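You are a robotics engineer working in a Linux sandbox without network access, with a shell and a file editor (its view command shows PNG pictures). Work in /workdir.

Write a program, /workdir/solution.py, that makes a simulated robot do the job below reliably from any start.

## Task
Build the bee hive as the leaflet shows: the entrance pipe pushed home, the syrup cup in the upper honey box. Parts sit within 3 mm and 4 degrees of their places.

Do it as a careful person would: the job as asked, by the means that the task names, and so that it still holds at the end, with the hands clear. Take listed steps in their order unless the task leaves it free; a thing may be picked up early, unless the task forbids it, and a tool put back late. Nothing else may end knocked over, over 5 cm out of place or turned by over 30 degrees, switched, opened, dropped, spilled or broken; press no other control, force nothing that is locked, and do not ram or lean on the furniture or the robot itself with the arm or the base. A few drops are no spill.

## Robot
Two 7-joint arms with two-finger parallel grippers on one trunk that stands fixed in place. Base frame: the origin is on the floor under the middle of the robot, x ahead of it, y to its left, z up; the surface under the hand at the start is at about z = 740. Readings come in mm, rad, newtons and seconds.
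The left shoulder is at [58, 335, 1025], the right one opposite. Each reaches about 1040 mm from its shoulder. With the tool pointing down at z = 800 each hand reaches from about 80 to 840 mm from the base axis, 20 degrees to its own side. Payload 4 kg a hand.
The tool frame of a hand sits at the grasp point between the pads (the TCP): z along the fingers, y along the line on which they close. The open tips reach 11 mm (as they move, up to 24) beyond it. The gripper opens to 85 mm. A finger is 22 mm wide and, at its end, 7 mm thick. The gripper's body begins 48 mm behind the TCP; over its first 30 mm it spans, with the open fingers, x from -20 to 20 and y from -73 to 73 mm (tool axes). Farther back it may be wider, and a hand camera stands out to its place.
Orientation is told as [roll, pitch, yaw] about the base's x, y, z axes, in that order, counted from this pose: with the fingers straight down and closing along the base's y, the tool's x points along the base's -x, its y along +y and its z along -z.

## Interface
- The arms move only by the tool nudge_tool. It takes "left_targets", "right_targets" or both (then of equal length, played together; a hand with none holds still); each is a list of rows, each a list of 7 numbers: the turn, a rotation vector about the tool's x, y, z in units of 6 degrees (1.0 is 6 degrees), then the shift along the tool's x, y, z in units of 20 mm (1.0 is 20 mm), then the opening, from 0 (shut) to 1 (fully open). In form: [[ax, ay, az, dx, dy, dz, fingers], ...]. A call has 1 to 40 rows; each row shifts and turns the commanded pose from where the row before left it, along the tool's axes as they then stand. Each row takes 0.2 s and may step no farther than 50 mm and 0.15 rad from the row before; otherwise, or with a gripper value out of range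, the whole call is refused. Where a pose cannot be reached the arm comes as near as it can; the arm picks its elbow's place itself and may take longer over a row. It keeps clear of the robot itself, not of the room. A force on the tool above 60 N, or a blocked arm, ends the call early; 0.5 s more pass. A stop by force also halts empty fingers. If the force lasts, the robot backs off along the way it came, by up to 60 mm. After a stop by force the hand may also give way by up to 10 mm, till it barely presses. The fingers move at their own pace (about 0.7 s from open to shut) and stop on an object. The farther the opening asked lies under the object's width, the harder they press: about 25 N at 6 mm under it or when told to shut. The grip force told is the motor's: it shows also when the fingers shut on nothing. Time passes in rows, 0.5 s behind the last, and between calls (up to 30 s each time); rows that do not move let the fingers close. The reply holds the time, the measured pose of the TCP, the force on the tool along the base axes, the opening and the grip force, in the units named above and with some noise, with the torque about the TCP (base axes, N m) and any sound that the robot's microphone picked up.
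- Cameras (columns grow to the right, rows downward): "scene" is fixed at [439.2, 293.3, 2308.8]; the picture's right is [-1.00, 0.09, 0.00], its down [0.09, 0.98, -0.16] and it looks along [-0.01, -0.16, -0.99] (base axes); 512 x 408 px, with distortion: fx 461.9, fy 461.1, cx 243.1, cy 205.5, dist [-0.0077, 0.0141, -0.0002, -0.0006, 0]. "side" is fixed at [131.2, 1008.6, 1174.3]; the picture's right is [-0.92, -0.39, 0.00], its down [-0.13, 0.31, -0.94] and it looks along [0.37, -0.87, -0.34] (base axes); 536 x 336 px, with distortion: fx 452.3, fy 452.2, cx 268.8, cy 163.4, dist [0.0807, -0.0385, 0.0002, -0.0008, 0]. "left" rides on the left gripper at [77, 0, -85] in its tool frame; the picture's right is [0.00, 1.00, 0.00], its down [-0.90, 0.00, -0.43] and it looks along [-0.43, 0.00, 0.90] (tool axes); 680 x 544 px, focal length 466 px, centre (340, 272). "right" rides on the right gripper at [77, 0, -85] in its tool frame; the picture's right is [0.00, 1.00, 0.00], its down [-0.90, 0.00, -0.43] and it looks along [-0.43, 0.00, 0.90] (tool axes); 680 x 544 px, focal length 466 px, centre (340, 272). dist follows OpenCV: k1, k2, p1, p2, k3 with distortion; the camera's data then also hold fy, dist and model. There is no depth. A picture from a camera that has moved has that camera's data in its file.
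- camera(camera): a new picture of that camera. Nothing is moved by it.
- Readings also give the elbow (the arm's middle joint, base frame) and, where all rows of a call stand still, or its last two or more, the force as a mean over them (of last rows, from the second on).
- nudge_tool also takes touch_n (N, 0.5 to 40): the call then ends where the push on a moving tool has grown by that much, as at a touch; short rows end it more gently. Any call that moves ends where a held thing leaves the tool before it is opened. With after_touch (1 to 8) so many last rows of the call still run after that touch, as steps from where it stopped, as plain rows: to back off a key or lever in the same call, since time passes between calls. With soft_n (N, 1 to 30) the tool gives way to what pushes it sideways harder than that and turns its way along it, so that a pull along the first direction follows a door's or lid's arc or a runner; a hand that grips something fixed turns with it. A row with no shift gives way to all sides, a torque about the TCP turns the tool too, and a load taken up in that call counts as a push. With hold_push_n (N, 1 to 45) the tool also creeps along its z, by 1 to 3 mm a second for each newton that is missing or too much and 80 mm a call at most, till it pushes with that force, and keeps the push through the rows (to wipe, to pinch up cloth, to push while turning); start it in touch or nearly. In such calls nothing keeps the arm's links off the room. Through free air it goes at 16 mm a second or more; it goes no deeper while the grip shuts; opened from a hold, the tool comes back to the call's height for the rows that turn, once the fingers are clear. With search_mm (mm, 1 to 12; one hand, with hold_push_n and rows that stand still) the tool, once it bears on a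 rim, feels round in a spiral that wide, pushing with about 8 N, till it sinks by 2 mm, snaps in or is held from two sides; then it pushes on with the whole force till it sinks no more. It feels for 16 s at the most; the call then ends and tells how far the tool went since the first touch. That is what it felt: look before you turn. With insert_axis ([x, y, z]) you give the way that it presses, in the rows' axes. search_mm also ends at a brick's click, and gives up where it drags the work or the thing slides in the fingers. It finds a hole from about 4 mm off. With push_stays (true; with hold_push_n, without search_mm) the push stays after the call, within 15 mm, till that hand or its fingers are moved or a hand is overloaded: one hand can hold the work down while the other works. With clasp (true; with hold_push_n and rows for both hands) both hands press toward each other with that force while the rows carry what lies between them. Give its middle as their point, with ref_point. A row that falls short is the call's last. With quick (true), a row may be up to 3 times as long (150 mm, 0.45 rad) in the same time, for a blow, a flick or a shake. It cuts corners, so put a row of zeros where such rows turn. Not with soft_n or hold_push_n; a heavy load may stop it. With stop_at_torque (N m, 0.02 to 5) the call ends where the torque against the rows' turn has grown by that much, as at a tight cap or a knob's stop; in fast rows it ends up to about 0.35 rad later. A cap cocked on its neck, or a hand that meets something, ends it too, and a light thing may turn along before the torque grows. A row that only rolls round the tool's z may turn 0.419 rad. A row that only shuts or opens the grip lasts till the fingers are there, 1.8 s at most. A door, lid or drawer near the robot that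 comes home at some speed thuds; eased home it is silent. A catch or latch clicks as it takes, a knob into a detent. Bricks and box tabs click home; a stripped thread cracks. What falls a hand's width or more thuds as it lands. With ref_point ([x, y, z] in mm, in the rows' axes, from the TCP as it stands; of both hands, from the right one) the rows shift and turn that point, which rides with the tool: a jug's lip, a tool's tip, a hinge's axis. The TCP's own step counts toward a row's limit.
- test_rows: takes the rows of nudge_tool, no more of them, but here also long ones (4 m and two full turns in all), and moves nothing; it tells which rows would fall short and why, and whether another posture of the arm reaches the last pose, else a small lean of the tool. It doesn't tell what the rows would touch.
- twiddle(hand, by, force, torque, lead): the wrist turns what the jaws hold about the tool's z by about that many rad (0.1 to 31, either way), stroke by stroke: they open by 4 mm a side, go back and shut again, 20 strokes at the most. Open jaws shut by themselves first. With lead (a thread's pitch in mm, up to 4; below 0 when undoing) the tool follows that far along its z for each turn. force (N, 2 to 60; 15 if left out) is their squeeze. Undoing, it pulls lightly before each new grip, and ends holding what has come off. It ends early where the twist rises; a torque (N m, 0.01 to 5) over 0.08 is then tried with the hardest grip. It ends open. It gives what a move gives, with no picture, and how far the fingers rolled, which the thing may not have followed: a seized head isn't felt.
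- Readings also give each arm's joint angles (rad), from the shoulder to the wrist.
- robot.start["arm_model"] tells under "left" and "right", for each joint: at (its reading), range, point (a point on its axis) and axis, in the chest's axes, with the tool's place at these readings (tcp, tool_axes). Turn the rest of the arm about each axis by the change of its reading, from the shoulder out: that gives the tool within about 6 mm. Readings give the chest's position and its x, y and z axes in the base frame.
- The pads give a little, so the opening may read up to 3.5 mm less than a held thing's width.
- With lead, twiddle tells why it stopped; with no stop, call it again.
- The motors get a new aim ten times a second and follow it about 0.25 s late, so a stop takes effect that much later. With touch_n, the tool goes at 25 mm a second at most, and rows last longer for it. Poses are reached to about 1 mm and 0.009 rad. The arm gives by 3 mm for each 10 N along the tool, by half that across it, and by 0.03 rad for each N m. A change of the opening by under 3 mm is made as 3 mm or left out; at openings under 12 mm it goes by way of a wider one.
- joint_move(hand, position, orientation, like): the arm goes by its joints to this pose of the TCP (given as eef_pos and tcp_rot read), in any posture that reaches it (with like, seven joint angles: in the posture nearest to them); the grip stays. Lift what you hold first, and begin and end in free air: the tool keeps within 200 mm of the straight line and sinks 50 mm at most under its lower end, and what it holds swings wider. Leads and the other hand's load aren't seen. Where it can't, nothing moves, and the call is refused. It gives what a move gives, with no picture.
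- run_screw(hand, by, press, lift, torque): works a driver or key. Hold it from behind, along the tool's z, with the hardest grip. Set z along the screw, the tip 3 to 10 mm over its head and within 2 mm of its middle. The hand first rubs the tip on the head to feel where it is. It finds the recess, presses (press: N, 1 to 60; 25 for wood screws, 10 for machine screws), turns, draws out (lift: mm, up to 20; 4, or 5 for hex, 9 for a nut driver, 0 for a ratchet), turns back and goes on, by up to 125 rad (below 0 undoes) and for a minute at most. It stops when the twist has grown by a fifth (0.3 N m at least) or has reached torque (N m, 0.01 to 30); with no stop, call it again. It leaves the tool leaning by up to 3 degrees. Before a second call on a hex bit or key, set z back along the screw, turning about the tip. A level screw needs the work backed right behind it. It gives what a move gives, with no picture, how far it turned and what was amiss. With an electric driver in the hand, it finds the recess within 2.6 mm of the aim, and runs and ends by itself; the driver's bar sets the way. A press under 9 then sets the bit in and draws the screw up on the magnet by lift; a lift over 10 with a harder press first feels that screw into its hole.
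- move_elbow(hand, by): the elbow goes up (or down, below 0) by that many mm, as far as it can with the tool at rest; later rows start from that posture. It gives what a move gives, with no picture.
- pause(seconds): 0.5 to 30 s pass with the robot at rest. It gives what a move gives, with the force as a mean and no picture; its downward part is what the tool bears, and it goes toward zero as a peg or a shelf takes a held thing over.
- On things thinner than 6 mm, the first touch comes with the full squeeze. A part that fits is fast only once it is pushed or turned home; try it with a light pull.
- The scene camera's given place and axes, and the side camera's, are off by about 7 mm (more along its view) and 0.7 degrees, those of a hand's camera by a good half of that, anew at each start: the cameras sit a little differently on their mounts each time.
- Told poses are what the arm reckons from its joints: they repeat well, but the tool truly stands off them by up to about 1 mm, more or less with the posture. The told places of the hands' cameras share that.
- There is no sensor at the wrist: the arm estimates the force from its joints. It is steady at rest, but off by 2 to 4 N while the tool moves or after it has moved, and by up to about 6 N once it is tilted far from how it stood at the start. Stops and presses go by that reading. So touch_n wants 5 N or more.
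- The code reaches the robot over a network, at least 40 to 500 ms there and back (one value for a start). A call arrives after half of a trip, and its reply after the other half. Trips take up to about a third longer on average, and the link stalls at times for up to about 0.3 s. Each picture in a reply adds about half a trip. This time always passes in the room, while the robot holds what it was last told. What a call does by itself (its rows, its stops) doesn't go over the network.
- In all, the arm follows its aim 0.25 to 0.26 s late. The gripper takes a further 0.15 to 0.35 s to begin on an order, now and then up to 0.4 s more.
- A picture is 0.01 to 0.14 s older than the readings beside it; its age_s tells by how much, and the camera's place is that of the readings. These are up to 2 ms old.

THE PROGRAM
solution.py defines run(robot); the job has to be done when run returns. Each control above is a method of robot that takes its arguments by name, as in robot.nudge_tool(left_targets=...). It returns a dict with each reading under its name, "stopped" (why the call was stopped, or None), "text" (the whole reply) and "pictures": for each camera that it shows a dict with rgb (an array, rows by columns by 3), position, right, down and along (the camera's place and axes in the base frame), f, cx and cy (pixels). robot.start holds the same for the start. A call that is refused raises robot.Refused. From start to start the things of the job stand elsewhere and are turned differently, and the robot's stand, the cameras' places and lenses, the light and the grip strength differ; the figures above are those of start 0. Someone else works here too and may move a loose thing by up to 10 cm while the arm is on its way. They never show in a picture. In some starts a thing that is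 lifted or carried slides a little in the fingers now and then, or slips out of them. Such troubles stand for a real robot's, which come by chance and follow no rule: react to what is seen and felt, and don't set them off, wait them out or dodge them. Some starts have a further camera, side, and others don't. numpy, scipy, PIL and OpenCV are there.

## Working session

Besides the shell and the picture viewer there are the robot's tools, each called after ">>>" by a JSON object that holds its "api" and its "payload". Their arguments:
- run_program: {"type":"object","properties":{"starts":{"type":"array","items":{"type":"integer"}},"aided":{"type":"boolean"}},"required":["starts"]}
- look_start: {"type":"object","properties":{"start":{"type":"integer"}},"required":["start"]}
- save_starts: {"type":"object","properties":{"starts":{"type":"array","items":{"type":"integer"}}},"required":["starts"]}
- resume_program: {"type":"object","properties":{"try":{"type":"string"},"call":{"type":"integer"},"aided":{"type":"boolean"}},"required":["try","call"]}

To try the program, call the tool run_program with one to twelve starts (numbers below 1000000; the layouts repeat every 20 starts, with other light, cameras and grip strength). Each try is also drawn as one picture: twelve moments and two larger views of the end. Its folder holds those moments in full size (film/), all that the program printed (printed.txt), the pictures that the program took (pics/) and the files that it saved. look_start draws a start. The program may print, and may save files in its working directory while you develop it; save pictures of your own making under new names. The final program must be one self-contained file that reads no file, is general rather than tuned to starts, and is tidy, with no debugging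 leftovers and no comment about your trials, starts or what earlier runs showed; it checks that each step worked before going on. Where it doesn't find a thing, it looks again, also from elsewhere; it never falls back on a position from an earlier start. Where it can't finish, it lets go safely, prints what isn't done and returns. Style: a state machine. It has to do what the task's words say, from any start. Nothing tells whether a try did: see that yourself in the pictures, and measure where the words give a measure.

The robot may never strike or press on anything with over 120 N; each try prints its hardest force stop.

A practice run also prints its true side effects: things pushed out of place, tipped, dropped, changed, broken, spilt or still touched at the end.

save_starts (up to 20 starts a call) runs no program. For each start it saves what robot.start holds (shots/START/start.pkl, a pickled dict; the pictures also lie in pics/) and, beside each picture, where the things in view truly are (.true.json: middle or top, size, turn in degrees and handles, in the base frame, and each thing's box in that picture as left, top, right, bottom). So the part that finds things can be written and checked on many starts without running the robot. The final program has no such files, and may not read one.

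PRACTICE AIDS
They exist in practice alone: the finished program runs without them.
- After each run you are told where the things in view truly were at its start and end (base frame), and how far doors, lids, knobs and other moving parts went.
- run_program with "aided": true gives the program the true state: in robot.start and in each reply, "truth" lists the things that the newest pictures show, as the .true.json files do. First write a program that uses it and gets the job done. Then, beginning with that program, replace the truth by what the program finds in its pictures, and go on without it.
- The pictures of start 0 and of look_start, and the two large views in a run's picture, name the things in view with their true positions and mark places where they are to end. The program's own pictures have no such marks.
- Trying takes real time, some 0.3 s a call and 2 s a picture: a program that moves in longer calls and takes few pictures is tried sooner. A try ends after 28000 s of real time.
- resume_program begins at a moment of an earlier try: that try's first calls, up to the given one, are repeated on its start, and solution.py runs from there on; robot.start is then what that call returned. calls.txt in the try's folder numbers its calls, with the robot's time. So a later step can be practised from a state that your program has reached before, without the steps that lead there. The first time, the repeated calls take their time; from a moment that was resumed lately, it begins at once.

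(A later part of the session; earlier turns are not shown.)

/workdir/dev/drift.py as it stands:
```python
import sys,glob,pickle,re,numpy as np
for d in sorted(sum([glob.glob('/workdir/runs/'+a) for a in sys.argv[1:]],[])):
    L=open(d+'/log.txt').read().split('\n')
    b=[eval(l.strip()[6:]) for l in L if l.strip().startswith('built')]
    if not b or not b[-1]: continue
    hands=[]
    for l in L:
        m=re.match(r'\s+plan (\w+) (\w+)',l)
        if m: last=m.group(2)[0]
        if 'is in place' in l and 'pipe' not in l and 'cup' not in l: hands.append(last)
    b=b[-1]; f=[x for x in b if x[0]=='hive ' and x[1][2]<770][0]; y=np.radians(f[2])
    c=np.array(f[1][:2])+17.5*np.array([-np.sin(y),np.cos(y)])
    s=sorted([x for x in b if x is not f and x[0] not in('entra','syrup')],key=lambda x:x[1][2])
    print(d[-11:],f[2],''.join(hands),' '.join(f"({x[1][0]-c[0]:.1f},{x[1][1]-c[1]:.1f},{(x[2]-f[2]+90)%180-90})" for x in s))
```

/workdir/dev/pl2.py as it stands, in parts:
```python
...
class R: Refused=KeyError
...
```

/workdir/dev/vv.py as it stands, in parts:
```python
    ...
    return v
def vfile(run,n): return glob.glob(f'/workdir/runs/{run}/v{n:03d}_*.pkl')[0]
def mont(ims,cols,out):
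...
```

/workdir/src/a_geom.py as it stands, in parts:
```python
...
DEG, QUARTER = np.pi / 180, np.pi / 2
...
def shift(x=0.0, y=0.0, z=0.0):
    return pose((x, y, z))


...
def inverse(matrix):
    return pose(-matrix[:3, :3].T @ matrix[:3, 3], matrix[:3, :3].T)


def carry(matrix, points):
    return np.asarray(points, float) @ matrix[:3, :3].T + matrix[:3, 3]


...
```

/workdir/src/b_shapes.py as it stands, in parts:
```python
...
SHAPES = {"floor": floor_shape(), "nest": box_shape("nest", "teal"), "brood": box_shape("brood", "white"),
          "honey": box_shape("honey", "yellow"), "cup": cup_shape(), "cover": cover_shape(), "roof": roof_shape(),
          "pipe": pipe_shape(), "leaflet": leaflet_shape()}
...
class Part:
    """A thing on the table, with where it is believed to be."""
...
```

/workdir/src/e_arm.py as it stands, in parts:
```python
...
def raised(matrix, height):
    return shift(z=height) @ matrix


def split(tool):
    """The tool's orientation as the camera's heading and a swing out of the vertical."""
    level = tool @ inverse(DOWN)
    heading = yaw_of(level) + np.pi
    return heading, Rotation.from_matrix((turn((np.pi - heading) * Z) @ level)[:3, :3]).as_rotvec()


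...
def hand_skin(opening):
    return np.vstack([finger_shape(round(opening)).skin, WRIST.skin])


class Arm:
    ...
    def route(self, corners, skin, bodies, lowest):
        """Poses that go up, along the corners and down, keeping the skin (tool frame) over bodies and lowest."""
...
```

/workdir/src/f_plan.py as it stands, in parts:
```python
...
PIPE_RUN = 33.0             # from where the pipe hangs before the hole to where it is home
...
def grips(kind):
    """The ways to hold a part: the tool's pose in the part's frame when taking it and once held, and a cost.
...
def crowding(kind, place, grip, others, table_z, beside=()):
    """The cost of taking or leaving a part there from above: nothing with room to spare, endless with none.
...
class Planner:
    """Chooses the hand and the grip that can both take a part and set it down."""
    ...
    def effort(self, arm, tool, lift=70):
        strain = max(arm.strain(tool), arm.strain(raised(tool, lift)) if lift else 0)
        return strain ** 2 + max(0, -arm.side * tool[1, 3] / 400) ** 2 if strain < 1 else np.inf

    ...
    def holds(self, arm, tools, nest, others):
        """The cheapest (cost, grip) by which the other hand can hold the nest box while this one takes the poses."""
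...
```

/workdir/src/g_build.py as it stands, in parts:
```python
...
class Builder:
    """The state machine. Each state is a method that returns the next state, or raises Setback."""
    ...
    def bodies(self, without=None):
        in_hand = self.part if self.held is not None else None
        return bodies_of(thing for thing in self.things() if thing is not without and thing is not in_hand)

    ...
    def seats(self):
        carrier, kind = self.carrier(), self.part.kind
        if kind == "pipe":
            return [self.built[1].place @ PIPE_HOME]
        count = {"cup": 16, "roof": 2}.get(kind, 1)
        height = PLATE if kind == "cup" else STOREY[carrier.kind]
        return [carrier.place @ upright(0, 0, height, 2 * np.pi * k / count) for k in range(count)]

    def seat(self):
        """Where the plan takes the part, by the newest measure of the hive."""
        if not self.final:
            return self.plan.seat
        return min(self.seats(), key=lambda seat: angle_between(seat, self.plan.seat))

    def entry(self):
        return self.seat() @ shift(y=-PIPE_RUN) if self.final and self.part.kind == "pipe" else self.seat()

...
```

>>> {"api": "run_program", "payload": {"starts": [107,3456,109,9043,110,112], "aided": true}}

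```text
start 107: the program ran to its end; ended at 606 s after 321 calls; force stops 0; side effects: none; picture: runs/038_start107/film.png
truly, at the start (base frame, mm): hive floor middle [508.0, 141.0, 757.0], turned -85.0 degrees; nest box middle [384.0, 323.0, 771.0], turned 171.0 degrees; brood box middle [589.0, -59.0, 766.0], turned -121.0 degrees; honey box middle [411.0, -53.0, 762.0], turned -178.0 degrees; honey box middle [575.0, 323.0, 762.0], turned -69.0 degrees; syrup cup middle [432.0, 475.0, 752.0], turned -115.0 degrees; inner cover middle [650.0, 591.0, 750.0], turned 63.0 degrees; hive roof middle [580.0, -306.0, 772.0], turned -162.0 degrees; entrance pipe middle [410.0, -250.0, 752.0], turned -13.0 degrees; hive leaflet middle [840.0, 235.0, 873.0], turned -102.0 degrees
truly, at the end (base frame, mm): hive floor middle [514.0, 141.0, 757.0], turned -85.0 degrees; nest box middle [532.0, 142.0, 793.0], turned -85.0 degrees; brood box middle [532.0, 142.0, 838.0], turned -85.0 degrees; honey box middle [532.0, 142.0, 906.0], turned -84.0 degrees; honey box middle [532.0, 142.0, 874.0], turned -84.0 degrees; syrup cup middle [532.0, 142.0, 900.0], turned -155.0 degrees; inner cover middle [531.0, 143.0, 926.0], turned -84.0 degrees; hive roof middle [532.0, 143.0, 952.0], turned 96.0 degrees; entrance pipe middle [468.0, 136.0, 785.0], turned -85.0 degrees
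Setback: the entrance pipe is not where it was
The hive is built.

start 3456: the program ran to its end; ended at 589 s after 347 calls; force stops 0; side effects: none; picture: runs/038_start3456/film.png
truly, at the start (base frame, mm): hive floor middle [726.0, -53.0, 757.0], turned -85.0 degrees; nest box middle [500.0, 145.0, 771.0], turned 11.0 degrees; brood box middle [782.0, -228.0, 766.0], turned 141.0 degrees; honey box middle [563.0, -254.0, 762.0], turned -40.0 degrees; honey box middle [724.0, 204.0, 762.0], turned 67.0 degrees; syrup cup middle [434.0, 289.0, 752.0], turned -24.0 degrees; inner cover middle [658.0, 427.0, 750.0], turned -123.0 degrees; hive roof middle [671.0, -510.0, 772.0], turned -168.0 degrees; entrance pipe middle [532.0, -428.0, 752.0], turned 70.0 degrees
truly, at the end (base frame, mm): hive floor middle [728.0, -51.0, 757.0], turned -85.0 degrees; nest box middle [746.0, -48.0, 793.0], turned -86.0 degrees; brood box middle [746.0, -48.0, 838.0], turned -86.0 degrees; honey box middle [747.0, -48.0, 906.0], turned -86.0 degrees; honey box middle [747.0, -49.0, 874.0], turned -86.0 degrees; syrup cup middle [747.0, -48.0, 900.0], turned -43.0 degrees; inner cover middle [747.0, -48.0, 926.0], turned -86.0 degrees; hive roof middle [748.0, -48.0, 952.0], turned -86.0 degrees; entrance pipe middle [682.0, -52.0, 785.0], turned -86.0 degrees
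Setback: the nest box is not where it was
The hive is built.

start 109: the program ran to its end; ended at 1871 s after 328 calls; force stops 0; side effects: none; picture: runs/038_start109/film.png
truly, at the start (base frame, mm): hive floor middle [432.0, -25.0, 757.0], turned 94.0 degrees; nest box middle [388.0, 138.0, 771.0], turned -91.0 degrees; brood box middle [526.0, -197.0, 766.0], turned -94.0 degrees; honey box middle [343.0, -217.0, 762.0], turned 126.0 degrees; honey box middle [559.0, 147.0, 762.0], turned 2.0 degrees; syrup cup middle [496.0, 275.0, 752.0], turned 85.0 degrees; inner cover middle [480.0, 444.0, 750.0], turned -62.0 degrees; hive roof middle [454.0, -418.0, 772.0], turned -10.0 degrees; entrance pipe middle [324.0, -427.0, 752.0], turned 31.0 degrees; hive leaflet middle [764.0, -73.0, 873.0], turned -100.0 degrees
truly, at the end (base frame, mm): hive floor middle [432.0, -25.0, 757.0], turned 94.0 degrees; nest box middle [414.0, -26.0, 793.0], turned 94.0 degrees; brood box middle [390.0, 150.0, 766.0], turned 90.0 degrees; honey box middle [343.0, -217.0, 762.0], turned 126.0 degrees; honey box middle [559.0, 147.0, 762.0], turned 2.0 degrees; syrup cup middle [496.0, 275.0, 752.0], turned 85.0 degrees; inner cover middle [480.0, 444.0, 750.0], turned -62.0 degrees; hive roof middle [454.0, -418.0, 772.0], turned -10.0 degrees; entrance pipe middle [540.0, -83.0, 752.0], turned -68.0 degrees
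Setback: the left hand was stopped: stopped in row 25 (left hand): the held thing left the tool; the commanded pose is now the measured one
Setback: no grip reaches the entrance pipe and its place
Setback: no grip reaches the entrance pipe and its place
Setback: no grip reaches the entrance pipe and its place
Setback: no grip reaches the entrance pipe and its place
Setback: no grip reaches the entrance pipe and its place
Setback: no grip reaches the entrance pipe and its place
Setback: no grip reaches the entrance pipe and its place
Not done: entrance pipe, brood box, honey box, honey box, syrup cup, inner cover, roof.

start 9043: the program ran to its end; ended at 739 s after 378 calls; force stops 0; side effects: none; picture: runs/038_start9043/film.png
truly, at the start (base frame, mm): hive floor middle [467.0, 70.0, 757.0], turned 126.0 degrees; nest box middle [399.0, 275.0, 771.0], turned -168.0 degrees; brood box middle [616.0, -162.0, 766.0], turned -61.0 degrees; honey box middle [417.0, -165.0, 762.0], turned 35.0 degrees; honey box middle [579.0, 280.0, 762.0], turned 92.0 degrees; syrup cup middle [367.0, 466.0, 752.0], turned -90.0 degrees; inner cover middle [674.0, 484.0, 750.0], turned 3.0 degrees; hive roof middle [584.0, -378.0, 772.0], turned 165.0 degrees; entrance pipe middle [410.0, -297.0, 752.0], turned -126.0 degrees; hive leaflet middle [834.0, 133.0, 873.0], turned -89.0 degrees
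truly, at the end (base frame, mm): hive floor middle [466.0, 70.0, 757.0], turned 126.0 degrees; nest box middle [452.0, 59.0, 793.0], turned 126.0 degrees; brood box middle [452.0, 59.0, 838.0], turned 126.0 degrees; honey box middle [452.0, 59.0, 874.0], turned 126.0 degrees; honey box middle [452.0, 59.0, 906.0], turned 126.0 degrees; syrup cup middle [452.0, 59.0, 900.0], turned 172.0 degrees; inner cover middle [452.0, 60.0, 926.0], turned 126.0 degrees; hive roof middle [452.0, 60.0, 952.0], turned -54.0 degrees; entrance pipe middle [504.0, 98.0, 785.0], turned 126.0 degrees
Setback: the right hand was stopped: stopped in row 4 (right hand): the held thing left the tool; the commanded pose is now the measured one
Setback: the left hand was stopped: stopped in row 4 (left hand): the held thing left the tool; the commanded pose is now the measured one
The hive is built.

start 110: the program ran to its end; ended at 637 s after 357 calls; force stops 0; side effects: none; picture: runs/038_start110/film.png
truly, at the start (base frame, mm): hive floor middle [525.0, -37.0, 757.0], turned -97.0 degrees; nest box middle [509.0, 197.0, 771.0], turned -177.0 degrees; brood box middle [734.0, -81.0, 766.0], turned -92.0 degrees; honey box middle [553.0, -254.0, 762.0], turned -136.0 degrees; honey box middle [711.0, 185.0, 762.0], turned -52.0 degrees; syrup cup middle [444.0, 356.0, 752.0], turned -111.0 degrees; inner cover middle [693.0, 396.0, 750.0], turned -55.0 degrees; hive roof middle [775.0, -459.0, 772.0], turned 161.0 degrees; entrance pipe middle [488.0, -453.0, 752.0], turned 49.0 degrees
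truly, at the end (base frame, mm): hive floor middle [526.0, -37.0, 757.0], turned -97.0 degrees; nest box middle [544.0, -40.0, 793.0], turned -97.0 degrees; brood box middle [544.0, -40.0, 838.0], turned -97.0 degrees; honey box middle [544.0, -40.0, 874.0], turned -97.0 degrees; honey box middle [544.0, -40.0, 906.0], turned -97.0 degrees; syrup cup middle [545.0, -40.0, 900.0], turned 134.0 degrees; inner cover middle [544.0, -40.0, 926.0], turned -97.0 degrees; hive roof middle [544.0, -40.0, 952.0], turned 83.0 degrees; entrance pipe middle [480.0, -32.0, 785.0], turned -97.0 degrees
Setback: the left hand was stopped: stopped in row 3 (left hand): the held thing left the tool; the commanded pose is now the measured one
Setback: the right hand was stopped: stopped in row 11 (right hand): the held thing left the tool; the commanded pose is now the measured one
The hive is built.

start 112: the program ran to its end; ended at 604 s after 334 calls; force stops 0; side effects: none; picture: runs/038_start112/film.png
truly, at the start (base frame, mm): hive floor middle [462.0, 82.0, 757.0], turned -92.0 degrees; nest box middle [319.0, 241.0, 771.0], turned -84.0 degrees; brood box middle [550.0, -97.0, 766.0], turned -84.0 degrees; honey box middle [370.0, -128.0, 762.0], turned 33.0 degrees; honey box middle [496.0, 276.0, 762.0], turned -62.0 degrees; syrup cup middle [288.0, 460.0, 752.0], turned 7.0 degrees; inner cover middle [632.0, 484.0, 750.0], turned -161.0 degrees; hive roof middle [462.0, -354.0, 772.0], turned 26.0 degrees; entrance pipe middle [319.0, -277.0, 752.0], turned 17.0 degrees; hive leaflet middle [781.0, 136.0, 873.0], turned -86.0 degrees
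truly, at the end (base frame, mm): hive floor middle [467.0, 83.0, 757.0], turned -92.0 degrees; nest box middle [486.0, 82.0, 793.0], turned -92.0 degrees; brood box middle [485.0, 83.0, 838.0], turned -92.0 degrees; honey box middle [485.0, 82.0, 906.0], turned -93.0 degrees; honey box middle [484.0, 83.0, 874.0], turned -92.0 degrees; syrup cup middle [485.0, 81.0, 900.0], turned 50.0 degrees; inner cover middle [485.0, 82.0, 926.0], turned -93.0 degrees; hive roof middle [484.0, 81.0, 952.0], turned -93.0 degrees; entrance pipe middle [421.0, 85.0, 785.0], turned -92.0 degrees
Setback: the left hand was stopped: stopped in row 3 (left hand): the held thing left the tool; the commanded pose is now the measured one
The hive is built.
```

```bash
cd /workdir && python3 dev/drift.py '038_*'; awk '/nest box is in place/{f=1} f' runs/038_start109/log.txt | grep -v '^\s*$' | cut -c1-200 | grep -v "chest" | head -130
```

```text
38_start107 -85 lllllr (0.6,-0.5,0) (0.6,-0.5,0) (0.6,-0.5,1) (0.6,-0.5,1) (-0.4,0.5,1) (0.6,0.5,1)
38_start109 94 l (-0.5,0.2,0)
38_start110 -97 lrrllr (0.6,-0.9,0) (0.6,-0.9,0) (0.6,-0.9,0) (0.6,-0.9,0) (0.6,-0.9,0) (0.6,-0.9,0)
38_start112 -92 lrlllr (1.5,-0.4,0) (0.5,0.6,0) (-0.5,0.6,0) (0.5,-0.4,-1) (0.5,-0.4,-1) (-0.5,-1.4,-1)
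8_start3456 -85 lrrrlr (0.6,1.5,-1) (0.6,1.5,-1) (1.6,0.5,-1) (1.6,1.5,-1) (1.6,1.5,-1) (2.6,1.5,-1)
8_start9043 126 lrlllr (0.2,-0.7,0) (0.2,-0.7,0) (0.2,-0.7,0) (0.2,-0.7,0) (0.2,0.3,0) (0.2,0.3,0)
    PRINT The nest box is in place.
    built [('hive ', [432, -25, 757], 94, 0), ('nest ', [414, -26, 793], 94, 0)]
== choose  t=157.8 call=63 cpu=27
    plan pipe right 1.48 True [  0. -10.   0.] True
== inspect pipe t=157.8 call=63 cpu=28
    pic 21 at_nest right call=66
    fit nest [0.2 -0.7 0.7 -0.0 -0.1 0.1] sup 0.81 p 0.81 n 379 true-est [-0.6 0.3 -0.8] yaw -0.4 tilt 0
    pic 22 at_pipe right call=68
    search pipe [(array([ 330., -438.,  740.]), np.float64(0.51))]
    fit pipe [0.0 -0.0 0.0 0.0 0.0 -0.0] sup 0.74 p 0.74 n 108 true-est [0.1 0.2 -0.3] yaw -0.3 tilt 0
    plan pipe left 3.83 False [-0. 30.  0.] False
== inspect pipe t=172.7 call=68 cpu=40
    pic 23 at_pipe left call=71
    search pipe [(array([ 329., -438.,  740.]), np.float64(0.82))]
    fit pipe [-0.0 0.0 -0.0 -0.0 -0.0 0.0] sup 0.77 p 0.77 n 111 true-est [1.3 0.2 -0.3] yaw 0.2 tilt 0
    plan pipe right 3.84 True [-5.  0. -0.] True
== inspect pipe t=198.2 call=71 cpu=52
    pic 24 at_nest right call=74
    fit nest [-0.2 -0.1 -0.2 -0.0 -0.1 -0.0] sup 0.81 p 0.81 n 379 true-est [-0.7 0.4 -0.7] yaw -0.4 tilt 0
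    pic 25 at_pipe right call=76
    search pipe [(array([ 330., -438.,  741.]), np.float64(0.76))]
    fit pipe [0.0 0.1 0.0 0.0 -0.0 0.0] sup 0.77 p 0.77 n 106 true-est [0.2 0.1 -0.3] yaw -0.3 tilt 0
    plan pipe left 3.83 False [-0. 30.  0.] False
== inspect pipe t=227.4 call=76 cpu=65
    pic 26 at_pipe left call=79
    search pipe [(array([ 329., -438.,  740.]), np.float64(0.82))]
    fit pipe [0.0 0.1 -0.0 -0.0 -0.0 0.1] sup 0.79 p 0.79 n 111 true-est [1.4 0.1 -0.3] yaw 0.1 tilt 0
    plan pipe right 3.84 True [-5.  0. -0.] True
== inspect pipe t=251.2 call=79 cpu=79
    pic 27 at_nest right call=82
    fit nest [-0.1 -0.1 0.0 -0.1 -0.1 -0.0] sup 0.83 p 0.83 n 379 true-est [-0.8 0.5 -0.7] yaw -0.3 tilt 0
    pic 28 at_pipe right call=84
    search pipe [(array([ 330., -438.,  740.]), np.float64(0.93))]
    fit pipe [-0.0 -0.1 -0.0 0.0 -0.0 -0.0] sup 0.79 p 0.79 n 106 true-est [0.1 0.2 -0.3] yaw -0.4 tilt 0
    plan pipe left 3.83 False [-0. 30.  0.] False
== inspect pipe t=281.8 call=84 cpu=93
    pic 29 at_pipe left call=87
    search pipe [(array([ 329., -438.,  741.]), np.float64(0.84))]
    fit pipe [0.0 -0.1 0.0 0.0 -0.0 0.0] sup 0.77 p 0.77 n 111 true-est [1.4 0.2 -0.3] yaw 0.3 tilt 0
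    plan pipe right 3.84 True [-5.  0. -0.] True
== inspect pipe t=307.0 call=87 cpu=107
    pic 30 at_nest right call=90
    fit nest [0.3 0.3 0.0 -0.0 -0.1 -0.0] sup 0.81 p 0.81 n 379 true-est [-0.6 0.2 -0.7] yaw -0.3 tilt 0
    pic 31 at_pipe right call=92
    search pipe [(array([ 330., -438.,  740.]), np.float64(0.81))]
    fit pipe [0.0 -0.1 -0.0 0.0 -0.0 0.1] sup 0.77 p 0.77 n 106 true-est [0.1 0.6 -0.3] yaw 0.4 tilt 0
    plan pipe left 3.83 False [-0. 30.  0.] False
== inspect pipe t=337.3 call=92 cpu=122
    pic 32 at_pipe left call=95
    search pipe [(array([ 329., -438.,  741.]), np.float64(0.76))]
    fit pipe [0.0 -0.1 0.0 -0.0 -0.0 -0.0] sup 0.75 p 0.75 n 111 true-est [1.2 0.5 -0.3] yaw 0.2 tilt 0
    plan pipe right 3.84 True [-5.  0. -0.] True
== inspect pipe t=363.2 call=95 cpu=136
    pic 33 at_nest right call=98
    fit nest [-0.3 -0.2 -0.1 -0.0 -0.0 0.0] sup 0.81 p 0.81 n 379 true-est [-0.7 0.5 -0.6] yaw -0.4 tilt 0
    pic 34 at_pipe right call=100
    search pipe []
    fit pipe [1.1 -0.3 -0.0 0.0 0.0 0.5] sup 0.70 p 0.70 n 108 true-est [0.2 0.2 -0.3] yaw -0.3 tilt 0
    plan pipe left 3.83 False [-0. 30.  0.] False
== inspect pipe t=394.5 call=100 cpu=151
    pic 35 at_pipe left call=103
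    search pipe [(array([ 329., -438.,  740.]), np.float64(0.88))]
    fit pipe [-0.0 -0.0 0.0 -0.0 -0.0 -0.0] sup 0.78 p 0.78 n 111 true-est [1.3 0.5 -0.3] yaw 0.5 tilt 0
    plan pipe right 3.84 True [-5.  0. -0.] True
== inspect pipe t=420.6 call=103 cpu=166
    pic 36 at_nest right call=106
    fit nest [0.2 0.2 0.0 -0.1 -0.1 -0.0] sup 0.83 p 0.83 n 379 true-est [-0.5 0.3 -0.6] yaw -0.3 tilt 0
    pic 37 at_pipe right call=108
    search pipe [(array([ 330., -438.,  740.]), np.float64(0.4))]
    fit pipe [0.0 -0.0 -0.0 0.0 0.0 0.1] sup 0.72 p 0.72 n 108 true-est [0.1 0.4 -0.3] yaw -0.2 tilt 0
    plan pipe left 3.83 False [-0. 30.  0.] False
== inspect pipe t=451.8 call=108 cpu=181
    pic 38 at_pipe left call=111
    search pipe [(array([ 329., -438.,  741.]), np.float64(0.81))]
    fit pipe [0.0 -0.0 0.0 -0.0 -0.0 -0.0] sup 0.77 p 0.77 n 111 true-est [1.1 0.3 -0.3] yaw 0.5 tilt 0
    plan pipe right 3.84 True [-5.  0. -0.] True
== inspect pipe t=477.5 call=111 cpu=195
    : [283.1, -294.9, 1380.0]
right joints allow a turn about the tool's z of: [2.443, -4.712]
    pic 39 at_nest right call=115
    fit nest [-0.2 -0.3 0.1 -0.1 -0.0 0.0] sup 0.82 p 0.82 n 379 true-est [-0.9 0.4 -0.7] yaw -0.4 tilt 0
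    pic 40 at_pipe right call=117
    search pipe [(array([ 330., -438.,  740.]), np.float64(0.75))]
    fit pipe [0.0 -0.0 0.0 0.0 -0.0 0.1] sup 0.74 p 0.74 n 115 true-est [0.2 0.5 -0.3] yaw -0.2 tilt 0
    plan pipe left 3.83 False [-0. 30.  0.] False
== inspect pipe t=509.9 call=117 cpu=210
    pic 41 at_pipe left call=120
    search pipe [(array([ 329., -438.,  740.]), np.float64(0.77))]
    fit pipe [-0.0 0.0 0.0 -0.0 -0.0 0.0] sup 0.75 p 0.75 n 111 true-est [1.2 0.1 -0.3] yaw 0.6 tilt 0
    plan pipe right 3.84 True [-5.  0. -0.] True
== inspect pipe t=536.2 call=120 cpu=226
    pic 42 at_nest right call=123
    fit nest [0.2 -0.1 0.1 -0.1 -0.1 0.0] sup 0.83 p 0.83 n 379 true-est [-1.0 0.2 -0.8] yaw -0.4 tilt 0
    pic 43 at_pipe right call=125
    search pipe [(array([ 330., -438.,  740.]), np.float64(0.83))]
    fit pipe [-0.0 -0.0 -0.0 0.0 -0.0 -0.1] sup 0.79 p 0.79 n 108 true-est [0.1 0.2 -0.3] yaw -0.0 tilt 0
    plan pipe left 3.83 False [-0. 30.  0.] False
== inspect pipe t=568.8 call=125 cpu=243
    pic 44 at_pipe left call=128
    search pipe [(array([ 329., -438.,  740.]), np.float64(0.82))]
    fit pipe [-0.0 0.0 0.0 -0.0 -0.0 0.0] sup 0.76 p 0.76 n 111 true-est [1.2 0.1 -0.3] yaw 0.6 tilt 0
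    plan pipe right 3.84 True [-5.  0. -0.] True
== inspect pipe t=596.3 call=128 cpu=259
    pic 45 at_nest right call=131
    fit nest [0.2 0.2 -0.3 -0.0 -0.1 0.0] sup 0.83 p 0.83 n 379 true-est [-0.8 0.1 -0.5] yaw -0.4 tilt 0
    pic 46 at_pipe right call=133
    search pipe [(array([ 330., -438.,  740.]), np.float64(0.85))]
    fit pipe [0.0 -0.0 -0.0 0.0 -0.0 0.0] sup 0.77 p 0.77 n 115 true-est [0.3 0.5 -0.3] yaw -0.3 tilt 0
    plan pipe left 3.83 False [-0. 30.  0.] False
== inspect pipe t=629.3 call=133 cpu=276
    pic 47 at_pipe left call=136
    search pipe [(array([ 329., -438.,  741.]), np.float64(0.78))]
    fit pipe [0.0 -0.1 0.0 -0.0 -0.0 -0.0] sup 0.75 p 0.75 n 111 true-est [1.2 0.2 -0.3] yaw 0.5 tilt 0
    plan pipe right 3.84 True [-5.  0. -0.] True
== inspect pipe t=657.0 call=136 cpu=290
    pic 48 at_nest right call=139
    fit nest [-0.5 0.1 0.3 -0.1 -0.1 -0.0] sup 0.83 p 0.83 n 379 true-est [-0.6 0.5 -0.8] yaw -0.3 tilt 0
    pic 49 at_pipe right call=141
    search pipe [(array([ 330., -438.,  741.]), np.float64(0.82))]
    fit pipe [-0.0 0.1 0.0 0.0 -0.0 0.0] sup 0.77 p 0.77 n 108 true-est [0.3 0.5 -0.3] yaw -0.1 tilt 0
    plan pipe left 3.83 False [-0. 30.  0.] False
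== inspect pipe t=688.1 call=141 cpu=306
    pic 50 at_pipe left call=144
    search pipe [(array([ 329., -438.,  741.]), np.float64(0.8))]
    fit pipe [0.0 -0.1 0.0 -0.0 -0.0 -0.1] sup 0.76 p 0.76 n 111 true-est [1.4 0.3 -0.3] yaw 0.4 tilt 0
    plan pipe right 3.84 True [-5.  0. -0.] True
== inspect pipe t=714.6 call=144 cpu=320
    pic 51 at_nest right call=147
    fit nest [0.3 -0.1 -0.2 -0.0 -0.1 0.0] sup 0.84 p 0.84 n 379 true-est [-0.8 0.3 -0.6] yaw -0.4 tilt 0
    pic 52 at_pipe right call=149
```

View /workdir/runs/038_start109/film.png

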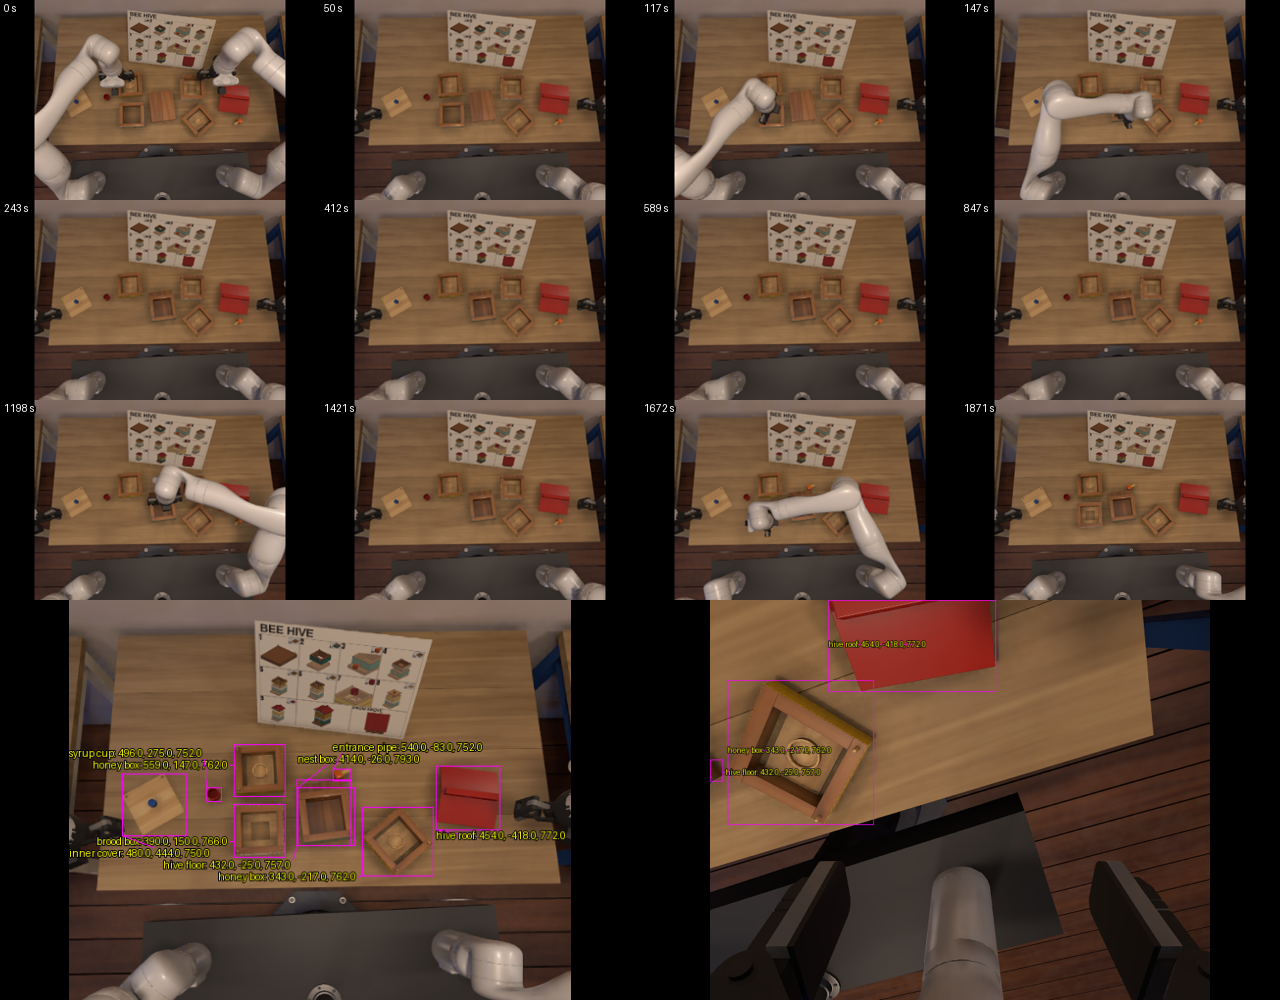

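```bash
cd /workdir && cat dev/pl3.py; grep -n "PRINT\|plan \|^== pick" runs/038_start109/log.txt | tail -24 | cut -c1-160; ls runs/038_start109/*.pkl | tail -22 | xargs -n1 basename | tr '\n' ' '
```

```text
import sys; A=sys.argv[1:]; sys.argv=['x']
exec(open('/workdir/dev/pl2.py').read())
for s in range(20):
  for seed in map(int,A):
    rng=np.random.default_rng(seed*100+s); st,parts,leaf=layout(s); r=R(); r.start=st
    if len(parts)<9: continue
    b=Builder(r); b.built=[p for p in parts if p.kind=='floor']; b.loose=[p for p in parts if p.kind!='floor']; b.leaflet=leaf
    b.planner=Planner(b.arms,740,np.vstack([carry(p.place,p.shape.skin) for p in parts])); b.sight=lambda *a,**k:None
    b.part=[p for p in parts if p.kind=='nest'][0]; b.part.place=b.seats()[0]; b.note_built()
    p=[p for p in parts if p.kind=='pipe'][0]; b.part=p; a=p.place[:2,3]; e=b.seats()[0][:2,3]
    while True:
        T=upright(*(a+rng.uniform(0.1,0.8)*(e-a)+rng.normal(0,25,2)),740,rng.uniform(0,6.3))@ON_END
        if np.isinf(surface(carry(T,p.shape.skin),b.bodies(p),4.0)).all() and min(norm(q.middle()[:2]-T[:2,3]) for q in parts if q is not p)>70: break
    p.place=T; msg=f'{s}/{seed} {T[:2,3].round()} gap {min(gap_to(p.middle()[None],q.kind,q.place) for q in parts if q is not p):.0f}: '; t0=time.process_time(); n=0
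    while 'pipe' in b.to_do() and n<6:
        n+=1
        try:
            nx=b.choose()
            if nx==b.make_room: msg+='ROOM:'; nx()
        except Setback as ex: msg+='FAIL'; break
        msg+=f'{b.part.kind[:2]}{b.plan.cost:.1f}'+('' if b.final else '>')+' '
        b.part.place=b.seat()
        if b.final: b.note_built()
    print(msg,f'[{time.process_time()-t0:.0f}s]',flush=True)
343:    plan pipe left 3.83 False [-0. 30.  0.] False
349:    plan pipe right 3.84 True [-5.  0. -0.] True
357:    plan pipe left 3.83 False [-0. 30.  0.] False
363:    plan pipe right 3.84 True [-5.  0. -0.] True
371:    plan pipe left 3.83 False [-0. 30.  0.] False
377:    plan pipe right 3.84 True [-5.  0. -0.] True
385:    plan pipe left 3.83 False [-0. 30.  0.] False
391:    plan pipe right 3.84 True [-5.  0. -0.] True
403:    plan pipe left 3.83 False [-0. 30.  0.] False
409:    plan pipe left 3.32 False [-0. 30.  0.] False
411:== pick pipe t=1567.3 call=267 cpu=753
422:    PRINT Setback: the left hand was stopped: stopped in row 25 (left hand): the held thing left the tool; the commanded pose is now the measured one
435:    plan brood right 0.14 False [0. 0. 0.] False
436:    PRINT The brood box is in the way of the entrance pipe.
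441:    plan brood right 0.14 False [0. 0. 0.] False
443:== pick brood t=1648.0 call=288 cpu=780
464:    PRINT Setback: no grip reaches the entrance pipe and its place
475:    PRINT Setback: no grip reaches the entrance pipe and its place
485:    PRINT Setback: no grip reaches the entrance pipe and its place
495:    PRINT Setback: no grip reaches the entrance pipe and its place
505:    PRINT Setback: no grip reaches the entrance pipe and its place
515:    PRINT Setback: no grip reaches the entrance pipe and its place
525:    PRINT Setback: no grip reaches the entrance pipe and its place
528:    PRINT Not done: entrance pipe, brood box, honey box, honey box, syrup cup, inner cover, roof.
v089_at_pipe.pkl v090_at_nest.pkl v091_at_pipe.pkl v092_at_pipe.pkl v093_at_nest.pkl v094_at_pipe.pkl v095_at_pipe.pkl v096_over_pipe.pkl v097_held_pipe.pkl v098_at_pipe.pkl v099_at_pipe.pkl v100_at_brood.pkl v101_over_brood.pkl v102_held_brood.pkl v103_held_brood.pkl v104_at_brood.pkl v105_at_pipe.pkl v106_at_pipe.pkl v107_at_pipe.pkl v108_at_pipe.pkl v109_at_pipe.pkl v110_at_pipe.pkl 
```

```bash
cd /workdir && cat dev/pl2.py; sed -n 393,434p runs/038_start109/log.txt | cut -c1-200; ls shots | head -50 | tr '\n' ' '
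```

```text
import sys,pickle,glob,json,time,os
src=''.join(open(f).read() for f in sorted(glob.glob('/workdir/src/*.py')))
exec(''.join(l for l in src.splitlines(True) if not l.rstrip().endswith('#dbg')))
KIND={'hive floor':'floor','nest box':'nest','brood box':'brood','honey box':'honey','syrup cup':'cup','inner cover':'cover','hive roof':'roof','entrance pipe':'pipe'}
def true_pose(t):
    k=KIND[t['name']]; T=upright(t['centre'][0],t['centre'][1],740,t['yaw']*DEG)
    return k,T@shift(0,{'floor':17.5,'pipe':-12.5}.get(k,0),0)
def layout(s):
    st=pickle.load(open(f'/workdir/shots/{s}/start.pkl','rb')); seen={}
    for f in glob.glob(f'/workdir/shots/{s}/pics/*.true.json'):
        for t in json.load(open(f))['things']: seen[(t['name'],tuple(t['centre']))]=t
    return st,[Part(*true_pose(t)) for t in seen.values() if t['name'] in KIND],[Part('leaflet',upright(*t['centre'][:2],740,t['yaw']*DEG)@shift(y=-96.5)) for t in seen.values() if 'leaflet' in t['name']]
class R: Refused=KeyError
def sim(s,seed):
    rng=np.random.default_rng(seed*100+s); st,parts,leaf=layout(s); r=R(); r.start=st
    if len(parts)<9: return
    b=Builder(r); b.built=[p for p in parts if p.kind=='floor']; b.loose=[p for p in parts if p.kind!='floor']; b.leaflet=leaf
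    b.planner=Planner(b.arms,740,np.vstack([carry(p.place,p.shape.skin) for p in parts])); b.sight=lambda *a,**k:None
    def jog(p):
        for _ in range(200):
            a=rng.uniform(0,6.3); T=shift(*rng.uniform(50,100)*np.array([np.cos(a),np.sin(a)]))@p.place@turn(rng.normal(0,.3)*Z)
            pts=carry(T,p.shape.skin)
            if np.isinf(surface(pts,b.bodies(p),3.0)).all() and T[0,3]>270 and all(gap_to(q.middle()[None],p.kind,T)>15 and np.isinf(surface(q.middle()[None],[(p.shape,T)],25)).all() for q in parts if q is not p): p.place=T; return
    if seed: jog(b.loose[rng.integers(8)])
    msg=f'{s}/{seed}: '; t0=time.process_time(); n=0; done=set()
    while b.to_do() and n<16:
        n+=1; k=b.to_do()[0]
        if seed and k in('pipe','cup','roof') and k not in done: done.add(k); jog([p for p in b.loose if p.kind==k][0])
        try:
            nx=b.choose()
            if nx==b.make_room: msg+='ROOM:'; nx()
        except Setback as e: msg+=f'FAIL {k} {b.part.place[:2,3].round()} {yaw_of(b.part.place)/DEG:.0f}'; break
        msg+=f'{b.part.kind[:2]}{b.plan.cost:.1f}'+('' if b.final else '>')+('!' if b.final and k=='pipe' and b.plan.hold is None else '')+' '
        b.part.place=b.seat()
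        if b.final: b.note_built()
    print(msg,f'[{time.process_time()-t0:.0f}s]',flush=True)
_p=print
def print(*a,**k):
    if 'flush' in k: _p(*a,**k)
if __name__=='__main__':
    for seed in map(int,sys.argv[1:]):
        for s in range(20): sim(s,seed)
== inspect pipe t=1510.8 call=258 cpu=724
    pic 93 at_nest right call=261
    fit nest [-0.1 -0.3 -0.0 -0.1 -0.1 -0.0] sup 0.82 p 0.82 n 379 true-est [-0.8 0.3 -0.6] yaw -0.3 tilt 0
    : [92.1, -379.0, 1442.0]
right joints allow a turn about the tool's z of: [2.269, -5.411]
chest position: [-0.0, 0.3, 1024.6]
chest axes: [[1.0, 0.0, 0.0], [0.0, 1.0, 0.0], [0.0, 0.0, 1.0]] [-0.881, 0.147, -0.571, 2.171, 0.108, 0.846, -0.798]
    pic 94 at_pipe right call=264
    search pipe [(array([ 330., -438.,  740.]), np.float64(0.88))]
    fit pipe [-0.0 -0.1 -0.0 0.0 -0.0 0.0] sup 0.78 p 0.78 n 108 true-est [0.1 0.2 -0.3] yaw -0.4 tilt 0
    plan pipe left 3.83 False [-0. 30.  0.] False
    
== inspect pipe t=1542.3 call=264 cpu=739
    pic 95 at_pipe left call=267
    search pipe [(array([ 329., -438.,  740.]), np.float64(0.8))]
    fit pipe [0.0 -0.0 0.0 -0.0 -0.0 0.0] sup 0.76 p 0.76 n 111 true-est [1.0 0.4 -0.3] yaw 0.3 tilt 0
    plan pipe left 3.32 False [-0. 30.  0.] False
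    
== pick pipe t=1567.3 call=267 cpu=753
    detour 1 12 38
    pic 96 over_pipe left call=269
    fit pipe [0.0 0.2 0.1 -0.0 -0.0 0.2] sup 0.76 p 0.76 n 102 true-est [1.1 0.2 -0.4] yaw 0.1 tilt 0
    gap 24.0 F [ 0. -1.  2.] [0.6 0.4 -0.2 0.0 -0.2 0.1]
    pic 97 held_pipe left call=277
    inhand pipe [0.1 -0.6 -0.0 -0.1 0.1 0.4] sup 0.67 n 98 true-est [0.4 -0.1 -0.9] yaw 0.6 tilt 0
    
== bring pipe t=1596.7 call=277 cpu=753
    detour 0 23 59
    STOP left stopped in row 25 (left hand): the held thing left the tool; the commanded pose is now the measured one
    PRINT Setback: the left hand was stopped: stopped in row 25 (left hand): the held thing left the tool; the commanded pose is now the measured one
    
== recover pipe t=1602.7 call=278 cpu=753
    
== find_dropped pipe t=1606.0 call=280 cpu=753
    pic 98 at_pipe left call=283
    pic 99 at_pipe left call=285
    search pipe [(array([535., -72., 741.]), np.float64(1.82))]
    fallen (array([535., -72., 740.]), 0, 'true-est [0.1 0.2 -0.3] yaw 89.2 tilt 90')
    
== choose pipe t=1613.0 call=285 cpu=758
    
== make_room pipe t=1613.0 call=285 cpu=778
0 1 10 11 12 13 14 15 16 17 18 19 2 3 4 5 6 7 8 9 
```

>>> {"api": "save_starts", "payload": {"starts": [109]}}

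```text
shots/109: start.pkl, pics/000_scene.true.json, pics/000_right.true.json, pics/000_left.true.json, pics/000_side.true.json
```

```bash
cd /workdir && cat > dev/ld.py <<'E'
import sys; A=sys.argv[1:]; sys.argv=['x']
exec(open('/workdir/dev/pl2.py').read().replace("if __name__=='__main__'","if 0"))
print=_p
def load(run,n,s):
    d=pickle.load(open(glob.glob(f'/workdir/runs/{run}/v{n:03d}_*.pkl')[0],'rb'))
    r=R(); r.start=pickle.load(open(f'/workdir/shots/{s}/start.pkl','rb')); b=Builder(r); b.table_z=d['table_z']
    for k,T,cur,built in d['things']:
        p=Part(k,T); (b.leaflet if k=='leaflet' else b.built if built else b.loose).append(p)
        if cur: b.part=p
    d0=pickle.load(open(sorted(glob.glob(f'/workdir/runs/{run}/v*_at_*.pkl'))[0],'rb'))
    b.planner=Planner(b.arms,b.table_z,np.vstack([carry(T,SHAPES[k].skin) for k,T,_,_ in d0['things'] if k!='leaflet'])); b.sight=lambda *a,**k:None
    return b
E
cat > /tmp/t1.py <<'E'
exec(open('/workdir/dev/ld.py').read())
for n in (24,26,27):
    b=load('038_start109',n,109); P=b.planner; others=b.bodies(b.part); nest=b.built[1].place; place=b.part.place; seat=b.seats()[0]
    apart=[x for x in others if x[1] is not nest]; beside=[x for x in others if x[1] is nest]; entry=seat@shift(y=-PIPE_RUN)
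    print(n,place[:3,3].round(1),b.arms[1].shoulder.round())
    for arm in b.arms[1:]:
        for take,grip,cost in grips('pipe'):
            e1,e2=P.effort(arm,place@take),P.effort(arm,seat@grip)
            if np.isfinite(e1+e2) and cost+e1+e2<3.5:
                skin=np.vstack([hand_skin(24),carry(inverse(grip),SHAPES['pipe'].skin)]); route=arm.route([place@take,entry@grip],skin,others,820)
                print(np.round(split(take)[1]/DEG),round(split(take)[0]/DEG),np.round([cost,e1,e2],2),crowding('pipe',place,take,apart,b.table_z,beside),crowding('pipe',seat,grip,apart,b.table_z,beside),round(P.holds(arm,[seat@grip,raised(entry@grip,100)],nest,apart)[0],2),round(max(map(arm.strain,route)),2),round(carry(place@take,hand_skin(40))[:,2].min()-b.table_z,1))
E
OMP_NUM_THREADS=1 python3 /tmp/t1.py | head -70
```

```text
24 [ 329.1 -438.   740.3] [  58. -334. 1025.]
[ -0. -30.   0.] 270 [0.55 0.   0.49] inf 0.0 0.09 1.09 4.3
[  5. -30.   0.] 271 [1.16 0.   0.49] inf 0.0 0.09 1.09 2.2
[ -5. -30.  -0.] 269 [1.16 0.   0.49] inf 0.0 0.09 1.09 2.2
[  9. -30.   0.] 273 [1.77 0.   0.49] inf 0.0 0.09 1.09 0.2
[ -9. -30.   0.] 267 [1.77 0.   0.49] inf 0.0 0.09 1.09 0.2
[ -0. -20.   0.] 270 [0.24 0.   0.03] inf 0.0 0.14 0.49 4.4
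[  5. -20.  -0.] 271 [0.85 0.   0.03] inf 0.0 0.14 0.49 2.2
[ -5. -20.   0.] 269 [0.85 0.   0.03] inf 0.0 0.14 0.49 2.1
[ 10. -20.  -0.] 272 [1.47 0.   0.03] inf 0.0 0.14 0.49 -0.0
[-10. -20.   0.] 268 [1.47 0.   0.03] inf 0.0 0.14 0.49 -0.0
[  0. -10.   0.] 270 [0.06 0.03 0.  ] inf 0.0 0.38 0 4.4
[  5. -10.  -0.] 270 [0.67 0.   0.  ] inf 0.0 0.38 0 2.1
[ -5. -10.   0.] 270 [0.67 0.17 0.  ] inf 0.0 0.38 0.1 2.1
[ 10. -10.   0.] 271 [1.28 0.   0.  ] inf 0.0 0.38 0 -0.6
[-10. -10.  -0.] 269 [1.28 0.47 0.  ] inf 0.0 0.38 0.26 -0.6
[0. 0. 0.] 270 [0.   0.56 0.  ] inf 0.0 0.76 0.46 4.5
[ 5. -0.  0.] 270 [0.61 0.28 0.  ] inf 0.0 0.76 0.25 1.7
[-5.  0. -0.] 270 [0.61 0.96 0.  ] 1.0 0.0 0.76 0.64 1.7
[10. -0.  0.] 270 [1.22 0.09 0.  ] inf 0.0 0.76 0.04 -1.0
[10. 10. -0.] 269 [1.28 0.57 0.  ] inf 0.0 inf 0.48 -0.6
[ -0. -30.   0.] 270 [1.55 0.   0.56] inf 0.0 0.02 1.25 4.3
[  5. -30.   0.] 271 [2.16 0.   0.56] inf 0.0 0.02 1.25 2.2
[ -5. -30.  -0.] 269 [2.16 0.   0.56] inf 0.0 0.02 1.25 2.2
[  9. -30.   0.] 273 [2.77 0.   0.56] inf 0.0 0.02 1.25 0.2
[ -9. -30.   0.] 267 [2.77 0.   0.56] inf 0.0 0.02 1.25 0.2
[ -0. -20.   0.] 270 [1.24 0.   0.05] inf 0.0 0.07 0.54 4.4
[  5. -20.  -0.] 271 [1.85 0.   0.05] inf 0.0 0.07 0.54 2.2
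[ -5. -20.   0.] 269 [1.85 0.   0.05] inf 0.0 0.07 0.54 2.1
[ 10. -20.  -0.] 272 [2.47 0.   0.05] inf 0.0 0.07 0.54 -0.0
[-10. -20.   0.] 268 [2.47 0.   0.05] inf 0.0 0.07 0.54 -0.0
[  0. -10.   0.] 270 [1.06 0.02 0.  ] inf 0.0 0.31 0 4.4
[  5. -10.  -0.] 270 [1.67 0.   0.  ] inf 0.0 0.31 0 2.1
[ -5. -10.   0.] 270 [1.67 0.14 0.  ] inf 0.0 0.31 0.05 2.1
[ 10. -10.   0.] 271 [2.28 0.   0.  ] inf 0.0 0.31 0 -0.6
[-10. -10.  -0.] 269 [2.28 0.42 0.  ] inf 0.0 0.31 0.21 -0.6
[0. 0. 0.] 270 [1.   0.49 0.  ] inf 0.0 0.62 0.41 4.5
[ 5. -0.  0.] 270 [1.61 0.24 0.  ] inf 0.0 0.62 0.21 1.7
[-5.  0. -0.] 270 [1.61 0.93 0.  ] inf 0.0 0.62 0.6 1.7
[10. -0.  0.] 270 [2.22 0.07 0.  ] inf 0.0 0.62 0.0 -1.0
[ 5. 10.  0.] 270 [1.67 0.97 0.  ] inf 0.0 2.32 0.68 2.1
[10. 10. -0.] 269 [2.28 0.52 0.  ] inf 0.0 2.32 0.44 -0.6
[-10. -10.   0.] 89 [1.58 0.57 0.  ] inf 0.0 inf 0.48 -0.6
[ 0.  0. -0.] 90 [0.3  0.56 0.07] inf 0.0 inf 0.46 4.5
[ 5. -0. -0.] 90 [0.91 0.96 0.07] 1.0 0.0 inf 0.64 1.7
[-5.  0. -0.] 90 [0.91 0.28 0.07] inf 0.0 inf 0.34 1.7
[-10.   0.  -0.] 90 [1.52 0.09 0.07] inf 0.0 inf 0.34 -1.0
[ 0. 10. -0.] 90 [0.36 0.03 0.23] inf 0.0 inf 0.55 4.4
[ 5. 10.  0.] 90 [0.97 0.17 0.23] inf 0.0 inf 0.55 2.1
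[-5. 10. -0.] 90 [0.97 0.   0.23] inf 0.0 inf 0.55 2.1
[10. 10. -0.] 89 [1.58 0.47 0.23] inf 0.0 inf 0.62 -0.6
[-10.  10.   0.] 91 [1.58 0.   0.23] inf 0.0 inf 0.55 -0.6
[ 0. 20. -0.] 90 [0.54 0.2  0.39] inf 0.0 0.89 0.68 4.4
[ 5. 20.  0.] 89 [1.15 0.4  0.39] inf 0.0 0.89 0.68 2.1
[-5. 20. -0.] 91 [1.15 0.09 0.39] inf 0.0 0.89 0.68 2.2
[10. 20.  0.] 88 [1.77 0.78 0.39] inf 0.0 0.89 0.82 -0.0
[-10.  20.  -0.] 92 [1.77 0.03 0.39] inf 0.0 0.89 0.68 -0.0
[ 0. 30. -0.] 90 [0.85 0.44 0.51] inf 0.0 0.44 1.09 4.3
[ 5. 30. -0.] 89 [1.46 0.67 0.51] inf 0.0 0.44 1.09 2.2
[-5. 30. -0.] 91 [1.46 0.28 0.51] inf 0.0 0.44 1.09 2.2
[-9. 30. -0.] 93 [2.07 0.18 0.51] inf 0.0 0.44 1.09 0.2
[ -5. -10.   0.] 90 [1.97 0.97 0.  ] inf 0.0 inf 0.68 2.1
[-10. -10.   0.] 89 [2.58 0.52 0.  ] inf 0.0 inf 0.44 -0.6
[ 0.  0. -0.] 90 [1.3  0.49 0.07] inf 0.0 inf 0.41 4.5
[ 5. -0. -0.] 90 [1.91 0.93 0.07] inf 0.0 inf 0.6 1.7
[-5.  0. -0.] 90 [1.91 0.24 0.07] inf 0.0 inf 0.35 1.7
[-10.   0.  -0.] 90 [2.52 0.07 0.07] inf 0.0 inf 0.35 -1.0
[ 0. 10. -0.] 90 [1.36 0.02 0.24] inf 0.0 inf 0.55 4.4
[ 5. 10.  0.] 90 [1.97 0.14 0.24] inf 0.0 inf 0.55 2.1
[-5. 10. -0.] 90 [1.97 0.   0.24] inf 0.0 inf 0.55 2.1
```

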